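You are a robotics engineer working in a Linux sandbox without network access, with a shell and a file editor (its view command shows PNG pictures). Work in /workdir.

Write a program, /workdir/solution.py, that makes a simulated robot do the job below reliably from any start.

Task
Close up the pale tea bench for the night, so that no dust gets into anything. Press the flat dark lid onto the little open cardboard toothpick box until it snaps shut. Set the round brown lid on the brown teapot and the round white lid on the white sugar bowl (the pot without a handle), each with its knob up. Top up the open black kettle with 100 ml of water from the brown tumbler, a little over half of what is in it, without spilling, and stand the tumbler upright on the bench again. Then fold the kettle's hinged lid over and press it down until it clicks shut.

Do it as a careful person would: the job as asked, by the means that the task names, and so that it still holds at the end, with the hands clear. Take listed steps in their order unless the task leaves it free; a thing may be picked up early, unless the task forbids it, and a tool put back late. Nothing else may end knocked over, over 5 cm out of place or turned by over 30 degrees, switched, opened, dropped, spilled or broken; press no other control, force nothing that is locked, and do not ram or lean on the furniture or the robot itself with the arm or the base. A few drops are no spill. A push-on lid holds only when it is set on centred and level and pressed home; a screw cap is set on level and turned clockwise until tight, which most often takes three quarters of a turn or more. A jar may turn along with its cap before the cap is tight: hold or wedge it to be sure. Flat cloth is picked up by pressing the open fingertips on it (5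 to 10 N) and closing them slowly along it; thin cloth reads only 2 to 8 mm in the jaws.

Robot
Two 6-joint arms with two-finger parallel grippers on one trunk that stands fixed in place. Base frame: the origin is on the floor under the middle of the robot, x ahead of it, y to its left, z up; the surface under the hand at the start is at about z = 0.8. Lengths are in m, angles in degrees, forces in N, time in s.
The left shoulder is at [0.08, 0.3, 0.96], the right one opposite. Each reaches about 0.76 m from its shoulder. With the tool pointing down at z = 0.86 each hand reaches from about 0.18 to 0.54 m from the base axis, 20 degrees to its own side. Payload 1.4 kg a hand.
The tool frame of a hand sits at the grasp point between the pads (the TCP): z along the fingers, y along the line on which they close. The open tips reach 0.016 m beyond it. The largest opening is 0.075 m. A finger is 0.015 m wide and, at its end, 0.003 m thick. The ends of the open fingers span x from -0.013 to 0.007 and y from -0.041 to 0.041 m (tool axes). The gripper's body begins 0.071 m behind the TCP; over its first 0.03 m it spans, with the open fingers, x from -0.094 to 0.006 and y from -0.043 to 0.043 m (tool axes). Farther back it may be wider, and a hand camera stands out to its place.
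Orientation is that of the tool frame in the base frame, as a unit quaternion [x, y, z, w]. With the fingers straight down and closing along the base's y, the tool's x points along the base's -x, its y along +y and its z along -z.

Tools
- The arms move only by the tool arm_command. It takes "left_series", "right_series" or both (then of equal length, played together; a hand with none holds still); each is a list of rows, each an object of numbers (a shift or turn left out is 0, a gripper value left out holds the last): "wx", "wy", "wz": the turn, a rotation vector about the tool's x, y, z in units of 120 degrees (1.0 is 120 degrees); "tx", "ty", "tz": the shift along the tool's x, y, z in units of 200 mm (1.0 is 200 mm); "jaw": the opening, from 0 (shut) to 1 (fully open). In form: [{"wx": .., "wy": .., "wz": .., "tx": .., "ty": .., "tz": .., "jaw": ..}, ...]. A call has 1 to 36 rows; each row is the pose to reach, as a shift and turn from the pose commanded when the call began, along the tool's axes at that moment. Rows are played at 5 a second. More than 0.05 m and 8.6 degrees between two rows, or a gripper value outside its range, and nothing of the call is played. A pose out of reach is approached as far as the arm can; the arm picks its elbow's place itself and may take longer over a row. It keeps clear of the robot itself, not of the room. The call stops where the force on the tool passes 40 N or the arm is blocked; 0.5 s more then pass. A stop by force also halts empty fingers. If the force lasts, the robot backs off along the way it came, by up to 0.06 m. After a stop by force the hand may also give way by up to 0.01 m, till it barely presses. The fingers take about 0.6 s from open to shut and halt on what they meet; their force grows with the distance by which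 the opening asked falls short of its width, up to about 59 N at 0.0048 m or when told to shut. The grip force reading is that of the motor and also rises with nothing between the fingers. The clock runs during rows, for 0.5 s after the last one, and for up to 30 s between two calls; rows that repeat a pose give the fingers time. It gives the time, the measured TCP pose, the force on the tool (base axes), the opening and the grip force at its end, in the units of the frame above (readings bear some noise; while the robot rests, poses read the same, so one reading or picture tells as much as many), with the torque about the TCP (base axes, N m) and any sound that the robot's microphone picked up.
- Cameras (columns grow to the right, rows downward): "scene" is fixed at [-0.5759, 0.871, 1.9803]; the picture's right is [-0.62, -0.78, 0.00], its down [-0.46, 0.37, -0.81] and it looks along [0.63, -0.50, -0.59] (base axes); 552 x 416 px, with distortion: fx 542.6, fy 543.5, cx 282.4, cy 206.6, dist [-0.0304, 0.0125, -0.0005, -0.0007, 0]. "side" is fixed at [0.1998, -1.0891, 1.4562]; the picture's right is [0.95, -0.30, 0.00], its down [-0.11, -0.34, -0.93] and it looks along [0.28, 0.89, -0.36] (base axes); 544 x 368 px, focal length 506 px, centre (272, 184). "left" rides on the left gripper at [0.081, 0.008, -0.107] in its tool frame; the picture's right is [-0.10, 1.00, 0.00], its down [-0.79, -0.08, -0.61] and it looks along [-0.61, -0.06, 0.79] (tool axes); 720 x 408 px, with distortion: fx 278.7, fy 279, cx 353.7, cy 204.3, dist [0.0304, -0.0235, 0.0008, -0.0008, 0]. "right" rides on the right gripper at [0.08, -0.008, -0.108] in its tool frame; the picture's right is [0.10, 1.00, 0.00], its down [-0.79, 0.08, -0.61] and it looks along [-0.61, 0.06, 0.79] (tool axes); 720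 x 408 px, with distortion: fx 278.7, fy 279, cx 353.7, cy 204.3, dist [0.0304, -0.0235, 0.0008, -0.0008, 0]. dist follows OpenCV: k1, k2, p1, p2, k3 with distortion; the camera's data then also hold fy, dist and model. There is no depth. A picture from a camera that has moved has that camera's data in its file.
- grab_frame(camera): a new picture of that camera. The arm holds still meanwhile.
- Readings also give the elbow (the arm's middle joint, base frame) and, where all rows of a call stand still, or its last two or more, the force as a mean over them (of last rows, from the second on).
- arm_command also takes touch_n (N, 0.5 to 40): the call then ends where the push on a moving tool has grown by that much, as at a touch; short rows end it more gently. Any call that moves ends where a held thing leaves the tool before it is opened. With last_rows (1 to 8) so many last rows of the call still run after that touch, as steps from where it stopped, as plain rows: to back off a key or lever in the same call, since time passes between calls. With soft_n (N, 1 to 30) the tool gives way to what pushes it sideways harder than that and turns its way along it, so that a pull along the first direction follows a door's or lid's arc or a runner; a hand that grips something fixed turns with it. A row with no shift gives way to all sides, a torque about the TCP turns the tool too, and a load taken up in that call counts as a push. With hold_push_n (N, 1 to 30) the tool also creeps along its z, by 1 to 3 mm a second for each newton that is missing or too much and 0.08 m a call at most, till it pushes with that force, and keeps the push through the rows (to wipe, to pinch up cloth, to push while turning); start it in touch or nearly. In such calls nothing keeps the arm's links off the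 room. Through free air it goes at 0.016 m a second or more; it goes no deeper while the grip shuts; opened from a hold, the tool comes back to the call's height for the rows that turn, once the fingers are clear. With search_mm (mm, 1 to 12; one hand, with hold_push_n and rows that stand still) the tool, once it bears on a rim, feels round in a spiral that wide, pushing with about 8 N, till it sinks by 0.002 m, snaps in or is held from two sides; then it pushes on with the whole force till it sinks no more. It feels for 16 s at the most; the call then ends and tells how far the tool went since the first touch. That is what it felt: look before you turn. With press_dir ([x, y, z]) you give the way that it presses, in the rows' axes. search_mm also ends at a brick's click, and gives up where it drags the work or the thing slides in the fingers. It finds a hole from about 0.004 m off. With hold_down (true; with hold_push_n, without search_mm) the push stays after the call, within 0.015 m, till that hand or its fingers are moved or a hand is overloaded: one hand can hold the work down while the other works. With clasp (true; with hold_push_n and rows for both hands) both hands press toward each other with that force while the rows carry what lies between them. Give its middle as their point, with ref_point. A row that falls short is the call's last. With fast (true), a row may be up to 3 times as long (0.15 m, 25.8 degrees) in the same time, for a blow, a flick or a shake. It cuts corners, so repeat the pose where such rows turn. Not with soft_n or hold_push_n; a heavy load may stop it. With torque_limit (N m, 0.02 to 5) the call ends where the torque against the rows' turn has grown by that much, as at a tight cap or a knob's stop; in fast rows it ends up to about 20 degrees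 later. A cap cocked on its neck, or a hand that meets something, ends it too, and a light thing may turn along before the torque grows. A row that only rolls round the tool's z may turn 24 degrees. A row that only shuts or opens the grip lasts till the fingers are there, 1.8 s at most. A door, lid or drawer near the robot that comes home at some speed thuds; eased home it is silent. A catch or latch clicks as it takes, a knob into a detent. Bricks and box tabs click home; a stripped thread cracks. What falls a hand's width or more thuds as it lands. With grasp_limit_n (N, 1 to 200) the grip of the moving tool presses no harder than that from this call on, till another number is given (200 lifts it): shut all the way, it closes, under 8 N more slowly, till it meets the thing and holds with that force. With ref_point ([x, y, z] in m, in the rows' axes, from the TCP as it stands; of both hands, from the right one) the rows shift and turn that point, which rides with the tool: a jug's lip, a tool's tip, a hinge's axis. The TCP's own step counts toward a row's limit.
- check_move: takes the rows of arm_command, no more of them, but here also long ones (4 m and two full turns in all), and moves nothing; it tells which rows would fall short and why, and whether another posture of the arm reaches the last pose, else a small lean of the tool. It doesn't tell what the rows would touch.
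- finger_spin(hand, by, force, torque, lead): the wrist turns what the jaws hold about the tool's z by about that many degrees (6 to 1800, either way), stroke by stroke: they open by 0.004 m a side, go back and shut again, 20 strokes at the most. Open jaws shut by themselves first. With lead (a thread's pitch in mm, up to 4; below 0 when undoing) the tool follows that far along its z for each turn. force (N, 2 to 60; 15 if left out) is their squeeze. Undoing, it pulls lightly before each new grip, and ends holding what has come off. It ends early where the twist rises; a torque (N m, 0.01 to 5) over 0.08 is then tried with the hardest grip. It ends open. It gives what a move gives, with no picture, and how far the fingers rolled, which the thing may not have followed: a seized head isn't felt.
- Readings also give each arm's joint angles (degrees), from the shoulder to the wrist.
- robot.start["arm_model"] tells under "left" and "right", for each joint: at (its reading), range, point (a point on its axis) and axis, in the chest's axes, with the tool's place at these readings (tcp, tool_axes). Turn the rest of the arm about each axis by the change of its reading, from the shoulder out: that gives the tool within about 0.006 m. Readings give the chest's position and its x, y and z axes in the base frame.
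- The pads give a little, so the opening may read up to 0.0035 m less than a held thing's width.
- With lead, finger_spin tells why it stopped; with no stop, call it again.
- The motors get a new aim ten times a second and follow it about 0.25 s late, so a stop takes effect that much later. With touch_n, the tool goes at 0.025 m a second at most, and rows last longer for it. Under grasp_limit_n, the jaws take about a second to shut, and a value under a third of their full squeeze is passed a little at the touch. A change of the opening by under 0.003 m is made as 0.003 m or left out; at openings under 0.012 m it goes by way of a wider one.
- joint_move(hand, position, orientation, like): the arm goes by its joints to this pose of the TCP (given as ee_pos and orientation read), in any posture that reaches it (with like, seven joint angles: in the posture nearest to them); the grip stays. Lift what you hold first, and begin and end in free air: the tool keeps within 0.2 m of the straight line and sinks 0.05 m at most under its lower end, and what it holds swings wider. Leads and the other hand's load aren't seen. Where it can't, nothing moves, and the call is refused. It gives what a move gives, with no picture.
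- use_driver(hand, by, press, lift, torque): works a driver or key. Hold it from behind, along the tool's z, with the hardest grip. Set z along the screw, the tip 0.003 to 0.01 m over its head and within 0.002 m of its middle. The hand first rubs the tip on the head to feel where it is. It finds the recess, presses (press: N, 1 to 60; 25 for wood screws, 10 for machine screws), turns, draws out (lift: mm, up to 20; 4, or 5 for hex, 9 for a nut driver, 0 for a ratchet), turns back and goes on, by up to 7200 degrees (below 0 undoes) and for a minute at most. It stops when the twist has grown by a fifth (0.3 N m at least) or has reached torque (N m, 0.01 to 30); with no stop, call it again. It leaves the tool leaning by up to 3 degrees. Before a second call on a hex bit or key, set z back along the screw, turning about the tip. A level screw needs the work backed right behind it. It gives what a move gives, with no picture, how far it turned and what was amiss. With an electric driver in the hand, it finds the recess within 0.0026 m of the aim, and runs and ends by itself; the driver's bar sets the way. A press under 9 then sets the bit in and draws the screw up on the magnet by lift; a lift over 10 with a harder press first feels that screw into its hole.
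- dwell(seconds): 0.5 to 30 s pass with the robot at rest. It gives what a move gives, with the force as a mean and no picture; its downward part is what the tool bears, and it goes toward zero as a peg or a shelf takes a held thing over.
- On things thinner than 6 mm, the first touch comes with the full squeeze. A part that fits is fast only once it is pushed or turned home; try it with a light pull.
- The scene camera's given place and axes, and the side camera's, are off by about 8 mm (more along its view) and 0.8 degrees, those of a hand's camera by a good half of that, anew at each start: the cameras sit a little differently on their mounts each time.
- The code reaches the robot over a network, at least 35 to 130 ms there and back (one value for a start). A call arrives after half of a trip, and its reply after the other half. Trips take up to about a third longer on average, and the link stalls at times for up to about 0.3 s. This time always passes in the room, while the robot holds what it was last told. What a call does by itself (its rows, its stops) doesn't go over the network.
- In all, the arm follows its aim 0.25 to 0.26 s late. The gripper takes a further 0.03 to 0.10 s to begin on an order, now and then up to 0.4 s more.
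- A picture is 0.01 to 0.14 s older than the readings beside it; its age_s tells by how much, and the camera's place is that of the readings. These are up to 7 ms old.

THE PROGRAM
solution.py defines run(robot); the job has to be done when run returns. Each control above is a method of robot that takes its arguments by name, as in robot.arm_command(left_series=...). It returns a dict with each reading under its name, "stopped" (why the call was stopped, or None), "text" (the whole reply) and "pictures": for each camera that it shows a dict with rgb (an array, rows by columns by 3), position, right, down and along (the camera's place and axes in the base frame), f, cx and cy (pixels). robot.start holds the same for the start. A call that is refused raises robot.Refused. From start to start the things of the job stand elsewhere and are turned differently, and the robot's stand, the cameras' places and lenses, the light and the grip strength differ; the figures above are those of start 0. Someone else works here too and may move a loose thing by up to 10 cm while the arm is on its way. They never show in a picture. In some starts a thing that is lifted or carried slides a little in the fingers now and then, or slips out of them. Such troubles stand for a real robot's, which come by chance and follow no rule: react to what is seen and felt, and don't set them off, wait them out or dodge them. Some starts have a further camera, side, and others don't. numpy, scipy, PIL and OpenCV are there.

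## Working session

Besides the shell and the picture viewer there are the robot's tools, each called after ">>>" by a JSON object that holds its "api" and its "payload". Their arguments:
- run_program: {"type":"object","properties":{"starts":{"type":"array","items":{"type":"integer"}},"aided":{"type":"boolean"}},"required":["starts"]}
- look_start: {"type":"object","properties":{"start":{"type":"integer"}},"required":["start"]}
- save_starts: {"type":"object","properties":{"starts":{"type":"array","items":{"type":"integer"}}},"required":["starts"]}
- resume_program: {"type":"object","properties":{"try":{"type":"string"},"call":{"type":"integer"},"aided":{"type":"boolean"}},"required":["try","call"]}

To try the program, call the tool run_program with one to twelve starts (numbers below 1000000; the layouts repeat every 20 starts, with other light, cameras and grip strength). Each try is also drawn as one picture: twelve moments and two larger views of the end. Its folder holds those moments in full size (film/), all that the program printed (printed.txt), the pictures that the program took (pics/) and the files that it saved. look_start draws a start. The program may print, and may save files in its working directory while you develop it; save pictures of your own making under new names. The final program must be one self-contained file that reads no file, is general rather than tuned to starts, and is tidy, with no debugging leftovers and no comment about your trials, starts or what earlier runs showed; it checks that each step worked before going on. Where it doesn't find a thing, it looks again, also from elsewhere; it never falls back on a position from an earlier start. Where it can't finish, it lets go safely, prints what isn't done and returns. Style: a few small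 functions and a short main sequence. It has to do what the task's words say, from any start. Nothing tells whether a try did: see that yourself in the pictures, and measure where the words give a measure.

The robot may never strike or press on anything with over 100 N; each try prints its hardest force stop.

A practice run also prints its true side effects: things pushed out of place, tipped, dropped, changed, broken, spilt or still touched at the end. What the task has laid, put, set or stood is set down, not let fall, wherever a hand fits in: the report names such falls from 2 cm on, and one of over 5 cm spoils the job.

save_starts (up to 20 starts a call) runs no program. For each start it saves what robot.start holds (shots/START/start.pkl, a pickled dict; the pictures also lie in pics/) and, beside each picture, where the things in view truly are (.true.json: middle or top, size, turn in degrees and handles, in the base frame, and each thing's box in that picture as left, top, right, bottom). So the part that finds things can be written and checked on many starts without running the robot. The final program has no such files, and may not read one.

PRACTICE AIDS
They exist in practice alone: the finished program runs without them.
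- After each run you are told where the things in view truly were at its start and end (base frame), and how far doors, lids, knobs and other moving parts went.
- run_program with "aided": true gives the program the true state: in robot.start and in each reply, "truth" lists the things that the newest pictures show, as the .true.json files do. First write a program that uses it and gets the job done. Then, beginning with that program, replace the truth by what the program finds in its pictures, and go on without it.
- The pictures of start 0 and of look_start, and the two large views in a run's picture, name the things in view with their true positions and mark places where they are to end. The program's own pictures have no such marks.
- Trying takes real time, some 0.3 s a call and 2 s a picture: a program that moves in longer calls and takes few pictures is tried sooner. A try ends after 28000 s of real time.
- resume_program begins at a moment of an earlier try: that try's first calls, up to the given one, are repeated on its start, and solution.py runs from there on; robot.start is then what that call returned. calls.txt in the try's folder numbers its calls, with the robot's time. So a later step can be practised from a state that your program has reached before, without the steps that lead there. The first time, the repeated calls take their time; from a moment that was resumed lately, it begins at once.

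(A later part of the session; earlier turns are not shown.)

View /workdir/view/a.png

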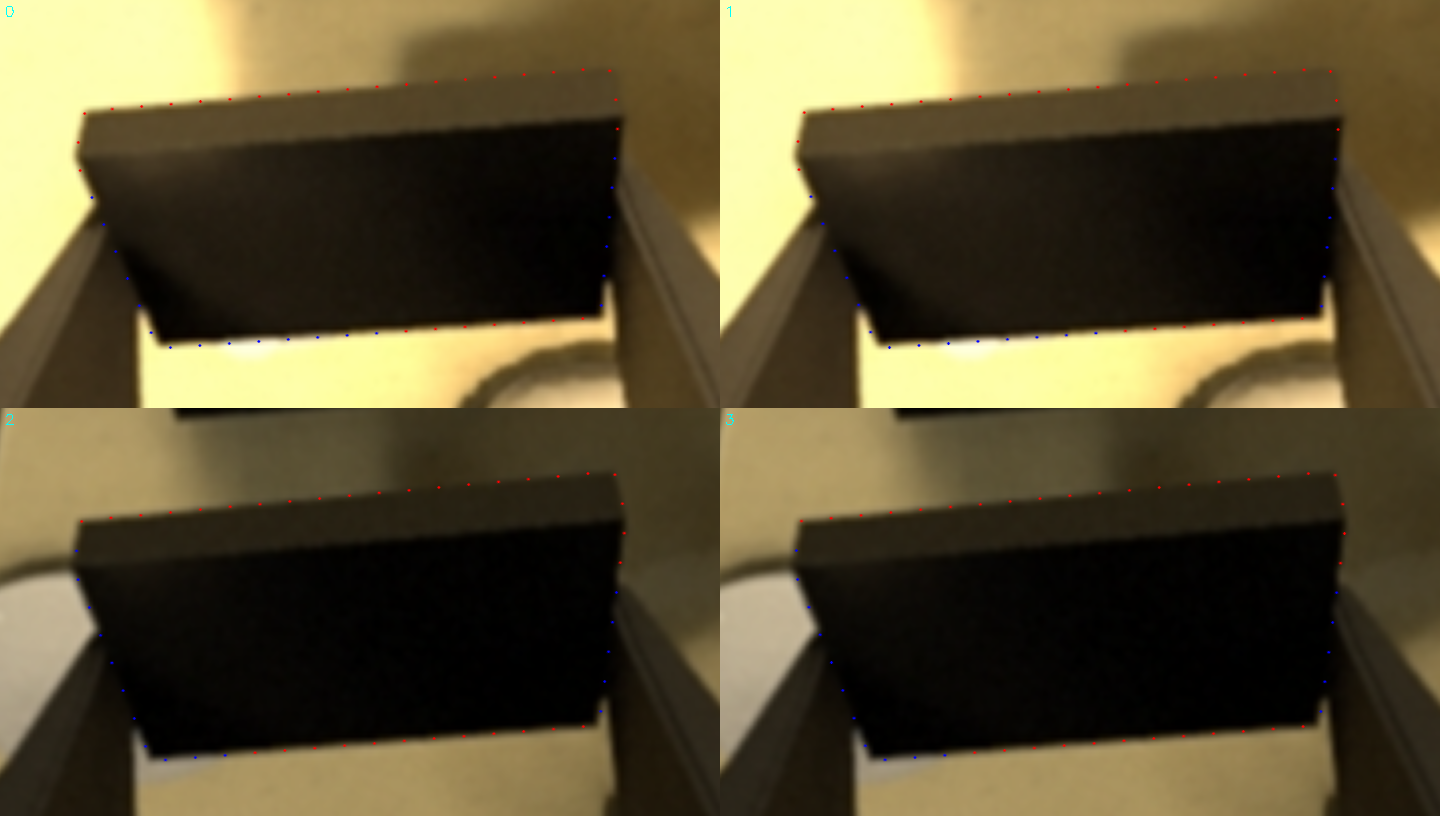

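```bash
cd /workdir; ls src; wc -l src/*.py; ls runs | tail -20
```

```text
J.pkl
K.pkl
Q.pkl
S.pkl
V.pkl
a_geo.py
b_view.py
c_scene.py
d_arm.py
dv.py
e_job.py
e_pour.py
ed.py
lib.py
mk.sh
mv.py
rel.py
t0.py
t1.py
t10.py
t11.py
t12.py
t13.py
t14.py
t15.py
t16.py
t17.py
t18.py
t19.py
t2.py
t20.py
t21.py
t22.py
t23.py
t24.py
t25.py
t26.py
t27.py
t28.py
t29.py
t3.py
t30.py
t31.py
t32.py
t33.py
t34.py
t35.py
t36.py
t37.py
t38.py
t39.py
t4.py
t40.py
t41.py
t42.py
t5.py
t6.py
t7.py
t8.py
t9.py
tap.py
tr.py
x1.py
x2.py
x3.py
x4.py
x5.py
x6.py
x7.py
x8.py
x9.py
   155 src/a_geo.py
   165 src/b_view.py
   179 src/c_scene.py
   248 src/d_arm.py
    53 src/dv.py
   322 src/e_job.py
   237 src/e_pour.py
     7 src/ed.py
  1306 src/lib.py
    30 src/mv.py
     8 src/rel.py
    13 src/t0.py
     8 src/t1.py
     7 src/t10.py
     8 src/t11.py
    13 src/t12.py
    16 src/t13.py
    12 src/t14.py
    14 src/t15.py
    26 src/t16.py
    22 src/t17.py
    16 src/t18.py
     9 src/t19.py
    22 src/t2.py
     9 src/t20.py
    23 src/t21.py
    17 src/t22.py
    23 src/t23.py
    43 src/t24.py
    18 src/t25.py
    14 src/t26.py
    14 src/t27.py
    22 src/t28.py
    27 src/t29.py
    19 src/t3.py
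    50 src/t30.py
    16 src/t31.py
     6 src/t32.py
    12 src/t33.py
    20 src/t34.py
    16 src/t35.py
    22 src/t36.py
    20 src/t37.py
    17 src/t38.py
    12 src/t39.py
    28 src/t4.py
    14 src/t40.py
    16 src/t41.py
    14 src/t42.py
    27 src/t5.py
    17 src/t6.py
    17 src/t7.py
    12 src/t8.py
    16 src/t9.py
    52 src/tap.py
    12 src/tr.py
    11 src/x1.py
    23 src/x2.py
    30 src/x3.py
    30 src/x4.py
    40 src/x5.py
    17 src/x6.py
    31 src/x7.py
    21 src/x8.py
    20 src/x9.py
  3764 total
025_start5
026_start2
026_start5
026_start7
027_start7
028_start16
028_start7
029_start12
029_start3
030_start4
030_start5
030_start7
031_start10
031_start11
031_start12
031_start13
031_start14
031_start7
031_start8
031_start9
```

```bash
cd /workdir/src; cat a_geo.py b_view.py
```

```text
"""Close up the tea bench: shut the toothpick box, lid both pots, top up the kettle and shut it.

Things are found by fitting their outlines in the hand cameras' pictures. The same fits tell how
far each hand truly lies from its readings. Poses are 4 x 4 matrices in the base frame.
"""
from contextlib import suppress
from itertools import islice, product

import cv2
import numpy as np
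from numpy.linalg import inv, norm
from scipy.linalg import block_diag
from scipy.spatial import ConvexHull
from scipy.spatial.transform import Rotation

BENCH = 0.8
JAW = 0.075
JOINTS = [0, 1, 3, 4, 5, 6]
GIVE = 1 / np.array([80, 80, 80, 25, 10, 10])  # radians that each joint yields per N m
FRICTION = np.radians([0.2, 0.6, 0.4, 0.3, 0.3, 0.25])  # how far each joint trails its command
LASH = np.radians(0.15)  # how far the first joint trails its motor
X, Y, Z = np.eye(3)


class Trouble(Exception):
    """A step can't go on as planned."""


# ---------------------------------------------------------------- geometry

def frame(p=(0, 0, 0), axes=np.eye(3)):
    pose = np.eye(4)
    pose[:3, :3], pose[:3, 3] = axes, p
    return pose


def shift(x=0.0, y=0.0, z=0.0):
    return frame((x, y, z))


def spin(vector):
    return cv2.Rodrigues(np.array(vector, float))[0]


def turn(axis, degrees):
    return frame(axes=spin(axis * np.radians(degrees)))


def pointing(yaw, lean):
    """Tool axes with the fingers swung from straight down toward the heading yaw."""
    return turn(Z, yaw) @ turn(Y, 180 - lean)


def place(pose, points):
    return np.asarray(points) @ pose[:3, :3].T + pose[:3, 3]


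def nudge(pose, step):
    return frame(pose[:3, 3] + step[:3], spin(step[3:]) @ pose[:3, :3])


def gap(a, b):
    """The shift and the rotation vector that nudge pose a onto pose b."""
    return np.r_[b[:3, 3] - a[:3, 3], cv2.Rodrigues(b[:3, :3] @ a[:3, :3].T)[0].ravel()]


def tilt(pose):
    return np.degrees(np.arccos(np.clip(pose[2, 2], -1, 1)))


def spread(mm, degrees):
    return np.diag(np.r_[np.ones(3) * mm / 1000, np.ones(3) * np.radians(degrees)] ** 2)


PLAY = spread(1.5, 0.4)  # what joint offsets don't explain of a hand's error
SEAT = spread(0.3, 0.3)  # how far a standing thing may differ from its model


def grid(*axes):
    return np.stack(np.meshgrid(*axes), -1).reshape(-1, len(axes))


# ---------------------------------------------------------------- shapes: convex parts, given in mm

def lathe(*profile):
    a = np.linspace(0, 2 * np.pi, 40, endpoint=False)
    return np.vstack([np.c_[r * np.cos(a), r * np.sin(a), z + 0 * a] for r, z in profile]) / 1000


def block(x, y, z):
    return grid(x, y, z) / 1000


def tube(*knots):
    ball = lathe(*[(np.cos(a), np.sin(a)) for a in np.linspace(-1.57, 1.57, 5)])[::5]
    balls = [np.array([x, 0, z]) / 1000 + r * ball for x, z, r in knots]
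    return [np.vstack(pair) for pair in zip(balls, balls[1:])]


def fingers(width):
    cuts = [[[front, inner, z], [front, outer, z], [back, inner / 2, z], [back, inner / 2 + 1, z]]
            for z, front, back, inner, outer in ((16, 5.9, -2.1, 0, 3.7), (-7.6, 5.9, -21.9, 0.2, 7.1),
                                                 (-37.4, 6.8, -45.1, 2.6, 18.3), (-56, 7.7, -66, 5, 25))]
    return [(np.array(a + b) / 1000 + Y * width / 2) * [1, side, 1]
            for side in (1, -1) for a, b in zip(cuts, cuts[1:])]


def palm(width):
    reach = width * 500 + 27
    return [block((9, -94), (-reach, reach), (-56, -68)), block((8, -94), (-50, 50), (-66, -95))]


def hand_balls(width):
    """Balls (x, y, z, radius) that fill the gripper, its camera and the wrist."""
    half = width * 500
    sides = [(1, half + 2, 11, 5), (-4, half + 2, 0, 8), (-12, half + 3, -16, 14), (-18, half + 5, -38, 19),
             (-15, 27, -76, 25), (-45, 27, -76, 27), (-73, 27, -80, 25)]
    middle = [(83, 0, -111, 24), (35, 0, -135, 20), (-43, 0, -125, 42), (-43, 0, -175, 42), (-108, 0, -175, 45)]
    return np.vstack([sides, np.array(sides) * [1, -1, 1, 1], middle]) / 1000


def hinge(angle):
    return shift(0.062, 0, 0.215) @ turn(Y, angle)


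OPEN = 82
FLAP = np.maximum(lathe((50, -6), (55.5, -2), (55.5, 1.5), (45, 4.5), (25, 7.5)), [-0.047, -1, -1]) - X * 0.059
KNOB = lathe((5.5, 17), (11.3, 20.3), (11.5, 23.5), (8, 26.5)) - X * 0.0746
SHAPES = {  # name: colour cue, roughness of the model in mm, degrees after which it looks the same (0: round), parts
    "sugar lid": ("white", 0.3, 0, [lathe((38.7, 7.7), (38.7, 9.7), (24, 15.4), (8, 19.5)), lathe((32.3, 0), (32.3, 7.7)),
                                    lathe((5.3, 19), (5.3, 28)), lathe((6, 26.5), (9.3, 30), (9.3, 33), (6, 35.9))]),
    "teapot lid": ("red", 0.8, 0, [lathe((34, 6.4), (34, 7.9), (22, 14.4), (6, 19.4)), lathe((27.5, 0), (27.5, 7)),
                                   lathe((4.1, 19), (4.1, 25)), lathe((4, 24.4), (7.9, 27.4), (7.9, 29.4), (4.5, 32.4))]),
    "box lid": ("dark", 0.3, 180, [block((-31, 31), (-18.5, 18.5), (0, 8))]),
    "box": ("dark", 0.3, 180, [block((-30, 30), (-17.5, 17.5), (0, 20))]),
    "sugar bowl": ("white", 1.6, 0, [lathe((28.4, 0), (35.8, 11), (42.3, 24), (43.8, 34), (42.8, 42), (40, 51), (37.8, 58)),
                                     lathe((39.1, 60.5), (39.1, 64.4), (37.6, 65.9))]),
    "teapot": ("red", 2.0, 0, [lathe((34.3, 0), (42, 13), (51.4, 30), (55.5, 46), (53.6, 62), (48.9, 78), (37.5, 90)),
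                               lathe((34.5, 90), (34.5, 93.5))]),
    "tumbler": ("smoke", 1.6, 0, [lathe((26.3, 0), (28.1, 3), (29.9, 45), (31.7, 87), (33.5, 128.5), (33, 130))]),
    "kettle": ("dark", 2.0, 360, [lathe((78.5, 22), (69.5, 115), (58.5, 211.5)), lathe((87.8, 0), (89.6, 15.3), (87.5, 23.5))]
               + tube((60, 195, 11.3), (105, 195.5, 11.3), (121, 176, 11.3), (127, 85, 11.3), (112, 59, 11.3), (71, 56, 11.3))
               + tube((-50, 178, 17), (-75, 208, 5.3)) + [place(hinge(OPEN), FLAP)]),
}
DETAILS = {  # what is still seen of a thing from close by
    "box": ("dark", 0.3, 180, [block((-29.8, 29.8), (-17.3, 17.3), [20])]),
    "sugar bowl": ("dark", 0.3, 0, [lathe((35, 65.5))]),
    "teapot": ("dark", 0.3, 0, [lathe((31, 93.5))]),
    "kettle": ("dark", 1.0, 360, [place(hinge(OPEN), KNOB)]),
}
DROP = block(np.linspace(-900, 900, 61), np.linspace(-1175, -275, 31), [0])  # beyond the bench's front edge, in the kettle's frame
CLUTTER = {  # the teapot's handle and spout; the kettle's switch, and the towel, warmer and tray that stand beside it
    "teapot": [lathe((102, 0), (102, 88))],
    "kettle": [block((25, 68), (-108, -55), (25, 52)), block((-290, -160), (-235, -85), (0, 20)),
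               block((-760, -360), (-80, 250), (0, 380)), block((550, 970), (-240, 40), (0, 60))]}


# ---------------------------------------------------------------- pictures

class View:
    """An undistorted picture, its colour cues and the pose of its camera."""

    def __init__(self, picture):
        self.f, self.centre = picture["f"], np.array([picture["cx"], picture["cy"]])
        ideal = np.array([[self.f, 0, picture["cx"]], [0, self.f, picture["cy"]], [0, 0, 1]])
        lens = ideal.copy()
        lens[1, 1] = picture.get("fy", self.f)
        rows, columns = picture["rgb"].shape[:2]
        u, v = cv2.initUndistortRectifyMap(lens, np.array(picture.get("dist", [0] * 5), float), None, ideal,
                                           (columns, rows), cv2.CV_32FC1)
        self.rgb = cv2.remap(cv2.GaussianBlur(picture["rgb"].astype(np.float32), (0, 0), 0.6), u, v, cv2.INTER_LINEAR)
        self.free = ((u > 3) & (u < columns - 4) & (v > 3) & (v < rows - 4)).astype(np.float32)
        axes = np.array([picture["right"], picture["down"], picture["along"]]).T
        self.pose = frame(picture["position"], Rotation.from_matrix(axes).as_matrix())
        self.grey = self.rgb[..., 1].copy()
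        self.cues, self.dim = {"dark": -self.grey}, 0.08 * np.percentile(self.grey, 90)

    def bench_colour(self):
        spots = grid(np.linspace(0.35, 0.7, 40), np.linspace(-0.4, 0.45, 80), [BENCH])
        pixels = self.project(spots)
        colours = self.read(self.rgb, pixels[self.read(self.free, pixels) > 0.99]) + 1
        colours = colours[colours[:, 1] > np.percentile(colours[:, 1], 40)]
        unclipped = colours[:, 0] < max(250, np.percentile(colours[:, 0], 10) + 0.1)
        return np.median(colours[unclipped] / colours[unclipped, 1:2], 0)

    def set_cues(self, bench):
        """Cues that are nought on the bench, in light and shadow alike."""
        self.cues["red"] = (2.5 * (self.rgb[..., 0] / bench[0] - self.grey)).astype(np.float32)
        self.cues["white"] = (2.5 * (self.rgb[..., 2] / bench[2] - self.grey)).astype(np.float32)
        self.cues["smoke"], self.cues["pink"] = self.cues["red"] - self.grey, self.cues["red"] + self.cues["white"]
        self.cues["water"] = self.cues["white"] / 2 - self.cues["red"]

    def local(self, points):
        return (points - self.pose[:3, 3]) @ self.pose[:3, :3]

    def project(self, points):
        c = self.local(points)
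        return np.where(c[..., 2:] > 0.01, self.f * c[..., :2] / np.maximum(c[..., 2:], 0.01) + self.centre, -999)

    def read(self, image, pixels):
        if not pixels.size:
            return np.zeros(pixels.shape[:-1] + image.shape[2:])
        table = pixels.reshape(len(pixels), -1, 2).astype(np.float32)
        return cv2.remap(image, table, None, cv2.INTER_LINEAR).reshape(pixels.shape[:-1] + image.shape[2:])

    def hull(self, points):
        points = points[self.local(points)[:, 2] > 0.01]
        pixels = self.project(points)
        corners = cv2.convexHull(pixels.astype(np.float32), returnPoints=False).ravel() if len(points) > 2 else []
        return points[corners], pixels[corners]

    def paint(self, parts, grow):
        mask = np.zeros(self.grey.shape, np.uint8)
        for _, pixels in map(self.hull, parts):
            if len(pixels):
                cv2.fillPoly(mask, [pixels.round().astype(np.int32)], 1)
        return cv2.dilate(mask, np.ones((2 * grow + 1,) * 2, np.uint8))

    def outline(self, parts, count=120):
        """Points on the silhouette, as dense as count round the first part, and its normals in the picture."""
        hulls = [(points, pixels, np.roll(pixels, -1, 0) - pixels) for points, pixels in map(self.hull, parts) if len(points) > 2]
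        if not hulls:
            return np.zeros((0, 3)), np.zeros((0, 2))
        pitch = max(1.5, norm(hulls[0][2], axis=1).sum() / count)
        outward = [sides[:, ::-1] * [1, -1] / (norm(sides, axis=1)[:, None] + 1e-9) for _, _, sides in hulls]
        spots, normals = [], []
        for k, (points, pixels, sides) in enumerate(hulls):
            way = np.r_[0, np.cumsum(norm(sides, axis=1))]
            i, share = np.divmod(np.interp(np.arange(pitch / 2, way[-1], pitch), way, np.arange(len(way))), 1)
            i = i.astype(int) % len(points)
            j = (i + 1) % len(points)
            beside = pixels[i] + sides[i] * share[:, None] + 1.5 * outward[k][i]
            keep = np.ones(len(i), bool)
            for other in set(range(len(hulls))) - {k}:
                keep &= ((hulls[other][1] * outward[other]).sum(1) - beside @ outward[other].T).min(1) < 0
            depth = self.local(points)[:, 2]
            share = share * depth[i] / (share * depth[i] + (1 - share) * depth[j])
            spots.append((points[i] + (points[j] - points[i]) * share[:, None])[keep])
            normals.append(outward[k][i][keep])
        return np.vstack(spots), np.vstack(normals)

    def share(self, parts, mask):
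        """How much of the parts' outline lies within the mask."""
        pixels = self.project(self.outline(parts)[0])
        return self.read(mask, pixels).sum() / (1 + len(pixels))

    def contrast(self, pixels, normals, cue, width):
        """How well each of several placings of an outline parts the cue from its surroundings."""
        inner, outer = pixels - width * normals, pixels + width * normals
        step = self.read(self.cues[cue], inner) - self.read(self.cues[cue], outer)
        light = self.read(self.grey, inner) + self.read(self.grey, outer) + 2 * self.dim
        return ((np.clip(step / light / 0.2, -0.5, 1) - 0.3) * self.read(self.free, pixels)).sum(-1)

    def edges(self, pixels, normals, cue, reach):
        """The offset along each normal to the clearest edge within reach, and its strength."""
        offsets = np.arange(-reach - 1.5, reach + 1.6, 0.5)
        lines = pixels[:, None] + normals[:, None] * offsets[:, None]
        along = (normals[:, ::-1] * [1, -1])[:, None]
        values = sum(self.read(self.cues[cue], lines + k * along) for k in (-1, 0, 1)) / 3
        grey = self.read(self.grey, lines)
        steps = values[:, :-4] - values[:, 4:]
        left, middle, right, offsets = steps[:, :-2], steps[:, 1:-1], steps[:, 2:], offsets[3:-3]
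        strength = middle / ((grey[:, 1:-5] + grey[:, 5:-1]) / 2 + self.dim) * ((middle >= left) & (middle > right))
        best = np.arange(len(pixels)), (strength * (1 - 0.4 * (offsets / reach) ** 2)).argmax(1)
        peak = 0.25 * (left - right)[best] / np.minimum((left - 2 * middle + right)[best], -1e-6)
        return offsets[best[1]] + np.clip(peak, -0.5, 0.5), strength[best]

    def slopes(self, points, normals, pivot):
        """Pixels that each outline point moves outward for a nudge about the pivot."""
        c = self.local(points)
        push = np.c_[normals, -(normals * c[:, :2]).sum(1) / c[:, 2]] * self.f / c[:, 2:] @ self.pose[:3, :3].T
        return np.c_[push, np.cross(points - pivot, push)]


class Fit:
    """The pose near a guess at which the parts' outline lies on the picture's edges. Blur may swell or
    shrink the outline by some part of a pixel."""

    def __init__(self, view, parts, cue, rough, guess, prior, start=np.zeros(6), reaches=(6, 5, 4, 3, 3, 3), swell=0.6):
        self.step, self.cov, self.pose = start, prior, guess
        self.quality = self.shown = self.strain = 0.0
        known = block_diag(inv(prior), swell ** -2)
        for reach in reaches:
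            pose = nudge(guess, self.step)
            points, normals = view.outline([place(pose, part) for part in parts])
            free = view.read(view.free, view.project(points)) > 0.99
            if free.sum() < 12:
                self.quality = self.shown = 0.0
                return
            points, normals = points[free], normals[free]
            offsets, strength = view.edges(view.project(points), normals, cue, reach)
            slopes, found = np.c_[view.slopes(points, normals, pose[:3, 3]), np.ones(len(points))], strength > 0.1
            slack = np.hypot(0.7, rough / 1000 * norm(slopes[:, :3], axis=1))
            wanted, miss = offsets + slopes[:, :6] @ self.step, offsets
            for _ in range(4):
                weighed = slopes.T * found / (1 + (miss / (0.3 * reach)) ** 2) / (2 * slack) ** 2
                cov = inv(known + weighed @ slopes)
                best = cov @ weighed @ wanted
                miss = wanted - slopes @ best
            self.step, self.cov = best[:6], cov[:6, :6]
            self.quality, self.shown = np.mean(found / (1 + (miss / slack) ** 4)), free.mean()
        self.pose = nudge(guess, self.step)
        self.strain = np.sqrt(self.step @ inv(prior) @ self.step)

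    def good(self, quality, shown):
        return self.quality > quality and self.shown > shown and self.strain < 4


def camera_mount(view, tool, width):
    """How clearly the fingertips show, and where in the tool frame their outline puts the camera."""
    view.pose = inv(tool) @ view.pose
    parts = fingers(width)
    view.free = view.free * (1 - view.paint(palm(width) + [part for part in parts if part[:, 2].max() < -0.03], 0))
    points, normals = view.outline(parts)
    steps = grid(*[np.linspace(-0.012, 0.012, 17)] * 2, [-0.005, 0, 0.005]) @ view.pose[:3, :3].T
    best = steps[view.contrast(view.project(points + steps[:, None]), normals, "dark", 3).argmax()]
    prior = spread(4, 0.3)
    centred = [part - view.pose[:3, 3] for part in parts]
    fit = Fit(view, centred, "dark", 0.2, frame(view.pose[:3, 3]), prior, np.r_[best, 0, 0, 0], (8, 6, 4, 3, 2, 2), 0.01)
    return fit.quality, frame(view.pose[:3, 3]) @ inv(fit.pose) @ view.pose
```

```bash
cd /workdir/src; cat c_scene.py d_arm.py
```

```text
# ---------------------------------------------------------------- what is known of the bench

class Thing:
    def __init__(self, scene, name, slot, shapes=SHAPES):
        self.scene, self.name, self.slot = scene, name, slot
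        self.cue, self.rough, self.period, parts = shapes[name]
        self.detail = Thing(scene, name, slot, DETAILS) if shapes is SHAPES and name in DETAILS else None
        self.reshape(parts)
        self.stands = self.sure = False
        self.loose = True
        self.wanted = 0.86 if self.rough < 1 else 0.7  # the share of its outline that must show to find it,
        self.kept = 0.55 if name == "sugar lid" else 0.62  # and to keep it in sight

    @property
    def pose(self):
        x, y, yaw = self.scene.state[self.slot]
        return frame((x, y, BENCH), spin(Z * yaw))

    def put(self, pose):
        """Notes that the thing has been left at about this place."""
        self.scene.state[self.slot[:2]] = pose[:2, 3]
        self.scene.cov[self.slot[:2], self.slot[:2]] += 0.004 ** 2

    def reshape(self, parts):
        self.parts = parts
        self.walls = [np.unique(ConvexHull(part, qhull_options="QJ").equations.round(5), axis=0) for part in parts + CLUTTER.get(self.name, [])]

    def distance(self, points):
        points = place(inv(self.pose), points)
        return np.min([(points @ walls[:, :3].T + walls[:, 3]).max(1) for walls in self.walls], 0)

    def solids(self):
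        pose = self.pose
        return [place(pose, part) for part in self.parts]

    def fit(self, view, guess, prior, **options):
        return Fit(view, self.parts, self.cue, self.rough, guess, prior, **options)

    def placings(self, view, parts, spots, yaws, width, count):
        """The most promising (x, y, yaw) among these spots and turns."""
        spots = spots[view.read(view.free, view.project(spots + Z * parts[0][:, 2].mean())) > 0]
        cells = np.unique(np.round((spots - spots[:1]) / 0.08), axis=0, return_inverse=True)[1].ravel()
        ranked = []
        for cell in set(cells):
            group = spots[cells == cell]
            middle, tries = group.mean(0), []
            pixels = max(2, width * view.f / view.local(middle)[2])
            for yaw in yaws:
                points, normals = view.outline([place(frame(middle, spin(Z * yaw)), part) for part in parts], count)
                if len(points):
                    scores = view.contrast(view.project(points + (group - middle)[:, None]), normals, self.cue, pixels)
                    tries.append((scores.max(), *group[scores.argmax(), :2], yaw))
            ranked += sorted(tries)[-1:]
        return [np.array(entry[1:]) for entry in sorted(ranked, reverse=True)[:5] if entry[0] > 0.1 * count]

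    def guesses(self, view):
        """Likely (x, y, yaw) on the bench: first by the body, then by handle and spout."""
        pitch = np.ptp(self.parts[0][:, 1]) / 7
        spots = grid(np.arange(0.2, 0.8, pitch), np.arange(-0.5, 0.5, pitch), [BENCH])
        if self.period < 360:
            return self.placings(view, self.parts, spots, np.radians(np.arange(0, self.period or 1, 15)), pitch * 0.8, 24)
        rough = self.placings(view, self.parts[:2], spots, [0], pitch * 0.8, 24)
        steps = np.linspace(-pitch, pitch, 11)
        yaws = np.radians(np.arange(0, 360, 7.5))
        return [guess for x, y, _ in rough[:2]
                for guess in self.placings(view, self.parts, grid(x + steps, y + steps, [BENCH]), yaws, 0.004, 60)[:1]]


class Scene:
    """A Kalman filter over the errors of both arms' readings and the places of the things."""

    def __init__(self):
        self.state = np.zeros(30 + 3 * len(SHAPES))
        self.cov = np.diag(np.r_[np.tile(np.r_[np.radians([1, 1.5, 1.5, 3, 3, 3]) ** 2, [0.003 ** 2] * 3, np.diag(PLAY)], 2),
                                 np.ones(3 * len(SHAPES))])
        self.things = {name: Thing(self, name, np.arange(3) + 30 + 3 * i) for i, name in enumerate(SHAPES)}
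        self.arms, self.heard, self.lid_angle, self.full = [], "", OPEN, None

    def swing_lid(self, angle):
        kettle, self.lid_angle = self.things["kettle"], angle
        kettle.reshape(kettle.parts[:-1] + [place(hinge(angle), FLAP)])
        kettle.detail.reshape([place(hinge(angle), KNOB)])

    def standing(self, but=()):
        return [thing for thing in self.things.values() if thing.stands and thing not in but]

    def fade(self, slot, kept, variance):
        """Forgets part of what is known of these states."""
        self.cov[slot] *= kept
        self.cov[:, slot] *= kept
        self.cov[slot, slot] += (1 - kept ** 2) * variance

    def link(self, arm, thing, position):
        """How the pose of a thing, as the arm's camera sees it, depends on the state."""
        lever = np.eye(6)
        lever[:3, 3:] = np.cross(np.eye(3), position - arm.pose[:3, 3]).T
        matrix = np.zeros((6, len(self.state)))
        matrix[:, thing.slot] = np.eye(6)[:, [0, 1, 5]]
        matrix[:, arm.slot] = -lever @ arm.drift(arm.q)
        return matrix

    def learn(self, link, fit):
        prior = link @ self.cov @ link.T + SEAT
        gain = self.cov @ link.T @ inv(prior)
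        self.state += gain @ fit.step
        self.cov -= gain @ (prior - fit.cov) @ gain.T

    def aim(self, view, arm, pose, *things):
        """Blinds the view from this pose of the hand to all but these things."""
        view.pose, names = pose @ arm.mount, [thing.name for thing in things]
        hidden = [part for other in self.standing() if other.sure and other.name not in names for part in other.solids()]
        hidden += [place(other.pose, part) for other in self.arms if other is not arm
                   for part in fingers(other.width) + palm(other.width)]
        view.free = view.clear * (1 - view.paint(hidden, 3))

    def track(self, view, arm, thing):
        """Looks for a thing where it should be; doubts that place if it shows clearly and is empty."""
        self.aim(view, arm, arm.pose, thing)
        link = self.link(arm, thing, thing.pose[:3, 3])
        prior = link @ self.cov @ link.T + SEAT
        steps = np.linspace(-1, 1, 17) * max(0.012, 2.5 * np.sqrt(prior[0, 0] + prior[1, 1]))
        here = self.state[thing.slot]
        guesses = thing.placings(view, thing.parts, grid(here[0] + steps, here[1] + steps, [BENCH]), here[2:], 0.003, 40)
        fit = max((thing.fit(view, thing.pose, prior, start=np.r_[guess[:2] - here[:2], 0, 0, 0, 0]) for guess in [here] + guesses[:1]),
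                  key=lambda fit: fit.quality - 0.04 * fit.strain)
        if fit.good(thing.kept, 0.4):
            self.learn(link, fit)
            thing.sure = True
            return True
        thing.sure &= not (fit.shown > 0.7 and (fit.quality < thing.kept - 0.14 or fit.strain > 4))
        return False

    def taken(self, spot, thing):
        """Tells whether the kettle or the clutter around it leaves no room for the thing at this spot."""
        kettle = self.things["kettle"]
        return kettle.stands and thing is not kettle and kettle.distance([(*spot[:2], BENCH + 0.005)])[0] < 0

    def search(self, view, arm, thing):
        """Looks for a thing all over the bench. The box and its lid look alike: a place goes to the one that fits it better."""
        twins = [other for other in self.things.values() if other is not thing and other.loose and other.period == thing.period == 180]
        self.aim(view, arm, arm.pose, thing, *twins)
        loose = np.array([0.03, 0.03, 0.3 if thing.period else 1e-3]) ** 2
        tries = []
        for guess in filter(lambda guess: not self.taken(guess, thing), thing.guesses(view)):
            pose = frame((*guess[:2], BENCH), spin(Z * guess[2]))
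            link = self.link(arm, thing, pose[:3, 3])
            prior = link[:, arm.slot] @ self.cov[np.ix_(arm.slot, arm.slot)] @ link[:, arm.slot].T + SEAT
            prior[[0, 1, 5], [0, 1, 5]] += loose
            fits = (shape.fit(view, pose, prior, reaches=(10, 8, 6, 5, 4, 3, 3, 3)) for shape in [thing] + twins)
            fit = next(fits)
            if fit.good(thing.wanted, 0.55 if thing.period == 360 else 0.7) and all(fit.quality > rival.quality + 0.04 for rival in fits):
                tries.append((fit.quality, guess, link, fit))
        if tries:
            _, self.state[thing.slot], link, fit = max(tries, key=lambda entry: entry[0])
            self.fade(thing.slot, 0, loose)
            self.learn(link, fit)
            thing.sure = thing.stands = True
            for twin in twins:
                if norm(gap(twin.pose, thing.pose)[:3]) < 0.03:
                    twin.sure = twin.stands = False
        return bool(tries)

    def look(self, arm, target=None):
        """Takes a picture, and learns from all that it shows. Tells whether the target was seen."""
        view, seen = arm.picture(), False
        for thing in self.standing([target]):
            self.track(view, arm, thing)
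        if target:
            self.cov[target.slot, target.slot] += np.array([0.002, 0.002, 0.03 * bool(target.period)]) ** 2
            seen = any([self.track(view, arm, shape) for shape in (target, target.detail) if shape])
            target.sure |= seen
        for thing in self.things.values():
            if thing.stands and self.taken(thing.pose[:3, 3], thing):
                thing.sure = thing.stands = False
            if thing.loose and (not thing.sure or thing is target and not seen):
                seen |= self.search(view, arm, thing) and thing is target
        return seen


# ---------------------------------------------------------------- the arms

DETOURS = [(0.04, 0), (0.08, 0.03), (0.04, 0.08), (0.12, 0), (0.12, 0.08), (0.08, 0.15), (0.16, 0.15), (0.1, 0.25)]  # up, back


class Arm:
    """One arm. Its poses are true ones: the readings, put right by what the scene has learnt."""

    def __init__(self, robot, scene, side):
        self.robot, self.scene, self.side = robot, scene, side
        self.slot = np.arange(15) + 15 * len(scene.arms)
        scene.arms.append(self)
        model, chest = robot.start["arm_model"][side], robot.start["chest position"]
        self.zero, self.limits = np.radians(model["at"])[JOINTS], np.radians(model["range"])[JOINTS]
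        self.pivots, self.axes = np.array(model["point"])[JOINTS] + chest, np.array(model["axis"])[JOINTS]
        self.axes /= norm(self.axes, axis=1)[:, None]
        self.tool = frame(np.add(model["tcp"], chest), Rotation.from_matrix(np.array(model["tool_axes"]).T).as_matrix())
        self.zero_slopes = self.chain(self.zero)[1] * np.c_[[1, 1, 1, 0, 0, 0]]
        self.q, self.thing, self.held, self.bench_colour = self.zero, None, None, None
        self.shut, self.lash, self.sense = False, 0.0, np.zeros(6)
        self.read(robot.start)
        self.command = self.reading
        self.clarity, self.mount = camera_mount(View(robot.start["pictures"][side]), self.reading, self.width)

    def chain(self, q):
        """The tool's pose as read at these joint angles, its Jacobian and the joints' places."""
        link, pivots, axes = np.eye(4), [], []
        for pivot, axis, angle in zip(self.pivots, self.axes, q - self.zero):
            pivots.append(link[:3, :3] @ pivot + link[:3, 3])
            axes.append(link[:3, :3] @ axis)
            swing = spin(axis * angle)
            link = link @ frame(pivot - swing @ pivot, swing)
        pose = link @ self.tool
        return pose, np.c_[np.cross(axes, pose[:3, 3] - pivots), axes].T, np.array(pivots)

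    def drift(self, q):
        """How the tool's error follows from joint offsets, a fixed shift and the play at this posture."""
        return np.c_[self.chain(q)[1] - self.zero_slopes, np.eye(6)[:, :3], np.eye(6)]

    def true(self, q):
        return nudge(self.chain(q + self.lash * np.eye(6)[0])[0], self.drift(q) @ self.scene.state[self.slot])

    @property
    def pose(self):
        return self.true(self.q)

    @property
    def slack(self):
        """How far the command lies above the tool."""
        return self.command[2, 3] - self.reading[2, 3]

    @property
    def load(self):
        return [place(self.held, part) for part in self.thing.parts] if self.thing else []

    def solve(self, goal, q=None, model=None):
        """Joint angles that bring the tool to the goal, or None."""
        q, weights = self.q if q is None else q, np.array([1, 1, 1, 0.3, 0.3, 0.3])
        for _ in range(30):
            miss = gap((model or self.true)(q), goal) * weights
            if norm(miss) < 3e-5:
                return q
            slopes = self.chain(q)[1] * weights[:, None]
            step = np.linalg.solve(slopes.T @ slopes + 1e-4 * np.eye(6), slopes.T @ miss)
            q = np.clip(q + step / max(1, np.abs(step).max() / 0.5), *(self.limits + [0.03, -0.03]).T)
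        return None

    def posture(self, goal):
        return self.solve(goal, self.solve(self.around(self.heading(goal[:3, 3]), 0.35, BENCH + 0.1, 20), self.zero))

    def heading(self, point):
        return np.degrees(np.arctan2(*(point[:2] - self.pivots[0, :2])[::-1]))

    def read(self, reply):
        value = lambda name: np.array(reply[f"{self.side}_{name}"], float)
        self.reading = frame(value("ee_pos"), Rotation.from_quat(value("orientation")).as_matrix())
        self.width, self.force = float(value("grip_width")), value("ft_force")
        q = np.radians(value("joint angles"))[JOINTS]
        finer = self.solve(self.reading, q, lambda q: self.chain(q)[0])
        kept = np.exp(-norm(q - self.q) / 0.8)
        self.scene.state[self.slot[9:]] *= kept
        self.scene.fade(self.slot[9:], kept, np.diag(PLAY))
        q = q if finer is None else finer
        self.q, self.lash = q, np.clip(self.lash + self.q[0] - q[0], -LASH, LASH)
        return reply

    def send(self, moves, jaw=None, **options):
        """Sends rows, given as poses relative to the last command."""
        rows = []
        for move in moves:
            step = gap(np.eye(4), move) / np.repeat([0.2, np.radians(120)], 3)
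            rows.append(dict(zip(("tx", "ty", "tz", "wx", "wy", "wz"), map(float, step))))
            if jaw is not None:
                rows[-1]["jaw"] = float(np.clip(jaw / JAW, 0, 1))
        try:
            reply = self.read(self.robot.arm_command(**{self.side + "_series": rows}, **options))
        except self.robot.Refused as refusal:
            raise Trouble(f"a move was refused: {refusal}")
        self.command = self.command @ moves[-1]
        self.scene.heard += "".join(line for line in reply["text"].splitlines() if line.startswith("heard"))
        if reply["stopped"]:
            self.command, self.sense = self.reading, np.zeros(6)
            raise Trouble(f"the {self.side} arm was stopped: {reply['stopped']}")

    def play(self, path):
        """Goes through joint postures, counted from where the tool is read to be. A joint that turns
        back is driven on by as much as its friction holds it."""
        for first in range(0, len(path), 36):
            postures, before, moves = np.array([self.q, *path[first:first + 36]]), self.sense, []
            for q, step in zip(postures[1:], np.diff(postures, axis=0)):
                self.sense = np.clip(self.sense + step / (0.3 * FRICTION), -1, 1)
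                moves.append(inv(self.reading) @ self.chain(q + FRICTION * (self.sense - before))[0])
            self.send(moves)

    def bear(self, force):
        """Tenses the joints so that the tool, if it can't move, exerts this much more force."""
        step = GIVE * (force @ self.chain(self.q)[1][:3])
        self.play([self.q + step * share for share in (0.3, 0.7, 1)])

    def relax(self):
        """Takes the command back to where the tool is, so that it presses on nothing."""
        step, self.sense = gap(np.eye(4), inv(self.command) @ self.reading), np.zeros(6)
        self.send([nudge(np.eye(4), step * share) for share in (0.25, 0.5, 0.75, 1)])

    def timed(self, postures, pace):
        """Rows along a chain of postures that start and end gently; pace 1 is 0.15 m a second at most."""
        fine = np.vstack([np.linspace(a, b, 8, endpoint=False) for a, b in zip(postures, postures[1:])] + [postures[-1]])
        poses = [self.chain(q)[0] for q in fine]
        steps = [gap(a, b) for a, b in zip(poses, poses[1:])]
        way = np.cumsum([0] + [max(norm(s[:3]) / 0.03, norm(s[3:]) / 0.11, 1e-6) for s in steps])
        share = np.linspace(0, 1, int(1.5 * way[-1] / pace) + 2)[1:]
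        return np.array([np.interp(share ** 2 * (3 - 2 * share) * way[-1], way, joint) for joint in fine.T]).T

    def follow(self, poses, pace=1.0, rest=0):
        postures = [self.q]
        for pose in poses:
            postures.append(self.solve(pose, postures[-1]))
            if postures[-1] is None:
                raise Trouble(f"a pose is out of the {self.side} arm's reach")
        self.play([*self.timed(postures, pace), *postures[-1:] * rest])

    def line(self, goal, pace=1.0, rest=0):
        start = self.pose
        step = gap(start, goal)
        shares = np.linspace(0, 1, int(norm(step * [1, 1, 1, 0.2, 0.2, 0.2]) / 0.015) + 2)[1:]
        self.follow([nudge(start, step * share) for share in shares], pace, rest)

    def settle(self, goal, mm, height_mm=None, degrees=0.8, tries=10):
        """Works the soft joints onto the goal; tells whether they got there."""
        for left in range(tries, -1, -1):
            miss = gap(self.pose, goal)
            if norm(miss[:2]) < mm / 1000 and abs(miss[2]) < (height_mm or mm) / 1000 and norm(miss[3:]) < np.radians(degrees):
                return True
            if left:
                self.line(goal, rest=2)
        return False

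    def set_jaws(self, width, **options):
        self.shut = width == 0
        self.send([np.eye(4)] * 4, width, **options)

    def balls(self, q, width):
        """Centres and radii of balls that fill the arm and its load, and which of them may come down to the bench."""
        pose, pivots = self.true(q), self.chain(q)[2]
        hand = np.vstack([hand_balls(width)] + [np.c_[part, np.zeros(len(part))][::len(part) // 60 + 1] for part in self.load])
        links = np.vstack([np.linspace(pivots[2], pivots[3], 5), (pivots[1] + pivots[2]) / 2])
        radii = np.r_[hand[:, 3], [0.045] * len(links)]
        return np.r_[place(pose, hand[:, :3]), links], radii, radii < 0.02

    def clearance(self, postures, but=(), width=None, landing=False):
        """The least room that the arm and its load leave to the bench, the things and the other arm."""
        centres, radii, low = map(np.concatenate, zip(*[self.balls(q, width or self.width) for q in postures]))
        other = next(arm for arm in self.scene.arms if arm is not self)
        other_centres, other_radii, _ = other.balls(other.q, other.width)
        rooms = [thing.distance(centres) for thing in self.scene.standing(but)]
        rooms.append((norm(centres[:, None] - other_centres, axis=2) - other_radii).min(1))
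        rooms.append(centres[:, 2] - BENCH + landing * low)
        return (np.min(rooms, 0) - radii).min()

    def go(self, goal, pace=1.0):
        """Goes to the goal by the shortest way that keeps clear of all that is known."""
        end = self.posture(goal)
        if end is None:
            raise Trouble(f"a pose is out of the {self.side} arm's reach")
        ways = [[self.q, end]]
        for swing, (up, back) in product((0, 0.35), DETOURS):
            stops = []
            for q in (self.q, (self.q + end) / 2, end):
                pose = self.true(q)
                heading = turn(Z, self.heading(pose[:3, 3]))
                stops.append(self.solve(nudge(pose, place(heading, [(-back, 0, up), (0, -swing, 0)]).ravel()), q))
            ways += [[self.q, *via, end] for via in (stops[1:2], stops[::2]) if all(q is not None for q in via)]
        wanted = min(0.035, self.clearance([self.q, end]) - 0.002)
        rooms = []
        for way in ways:
            rooms.append(self.clearance(self.timed(way, 1.0)))
            if rooms[-1] >= wanted:
                break
        if max(rooms) < min(wanted, 0.008):
            raise Trouble(f"the {self.side} arm finds no clear way")
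        self.play(self.timed(ways[int(np.argmax(rooms))], pace))

    def snapshot(self):
        """A view from the hand's camera, taken again if the arm was still creeping."""
        for _ in range(3):
            before, picture = self.reading, self.robot.grab_frame(camera=self.side)["pictures"][self.side]
            self.read(self.robot.dwell(seconds=0.5))
            if norm(gap(before, self.reading)[:3]) < 0.0007:
                break
        return View(picture)

    def calibrate(self):
        """Finds where the camera sits, against ever new backgrounds until the fingertips show clearly."""
        self.line(shift(-0.02, 0, 0.04) @ self.pose)
        for heading in (0, 15, -15, 30, -30):
            self.line(self.around(heading, 0.2, BENCH + 0.22, 15))
            fresh = camera_mount(self.snapshot(), self.reading, self.width)
            self.clarity, self.mount = max(fresh, (self.clarity, self.mount), key=lambda entry: entry[0])
            if self.clarity > 0.74:
                break
        self.line(self.home)

    def picture(self):
        """A view that is blind to the hand and its load."""
        view = self.snapshot()
        view.pose = self.mount
        view.free = view.clear = view.free * (1 - view.paint(fingers(self.width) + palm(self.width), 4))
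        view.unladen = view.free
        view.free = view.clear = view.free * (1 - view.paint(self.load, 5))
        view.pose = self.pose @ self.mount
        if self.bench_colour is None:
            self.bench_colour = view.bench_colour()
        view.set_cues(self.bench_colour)
        return view

    def around(self, heading, radius, height, lean):
        """A pose at this heading and distance from the arm's foot."""
        return shift(*self.pivots[0, :2], height) @ turn(Z, heading) @ shift(radius) @ pointing(0, lean)

    @property
    def home(self):
        return self.around(0, 0.2, BENCH + 0.22, 15)

    def park(self):
        if norm(gap(self.pose, self.home)[:3]) > 0.03:
            self.go(self.home)
```

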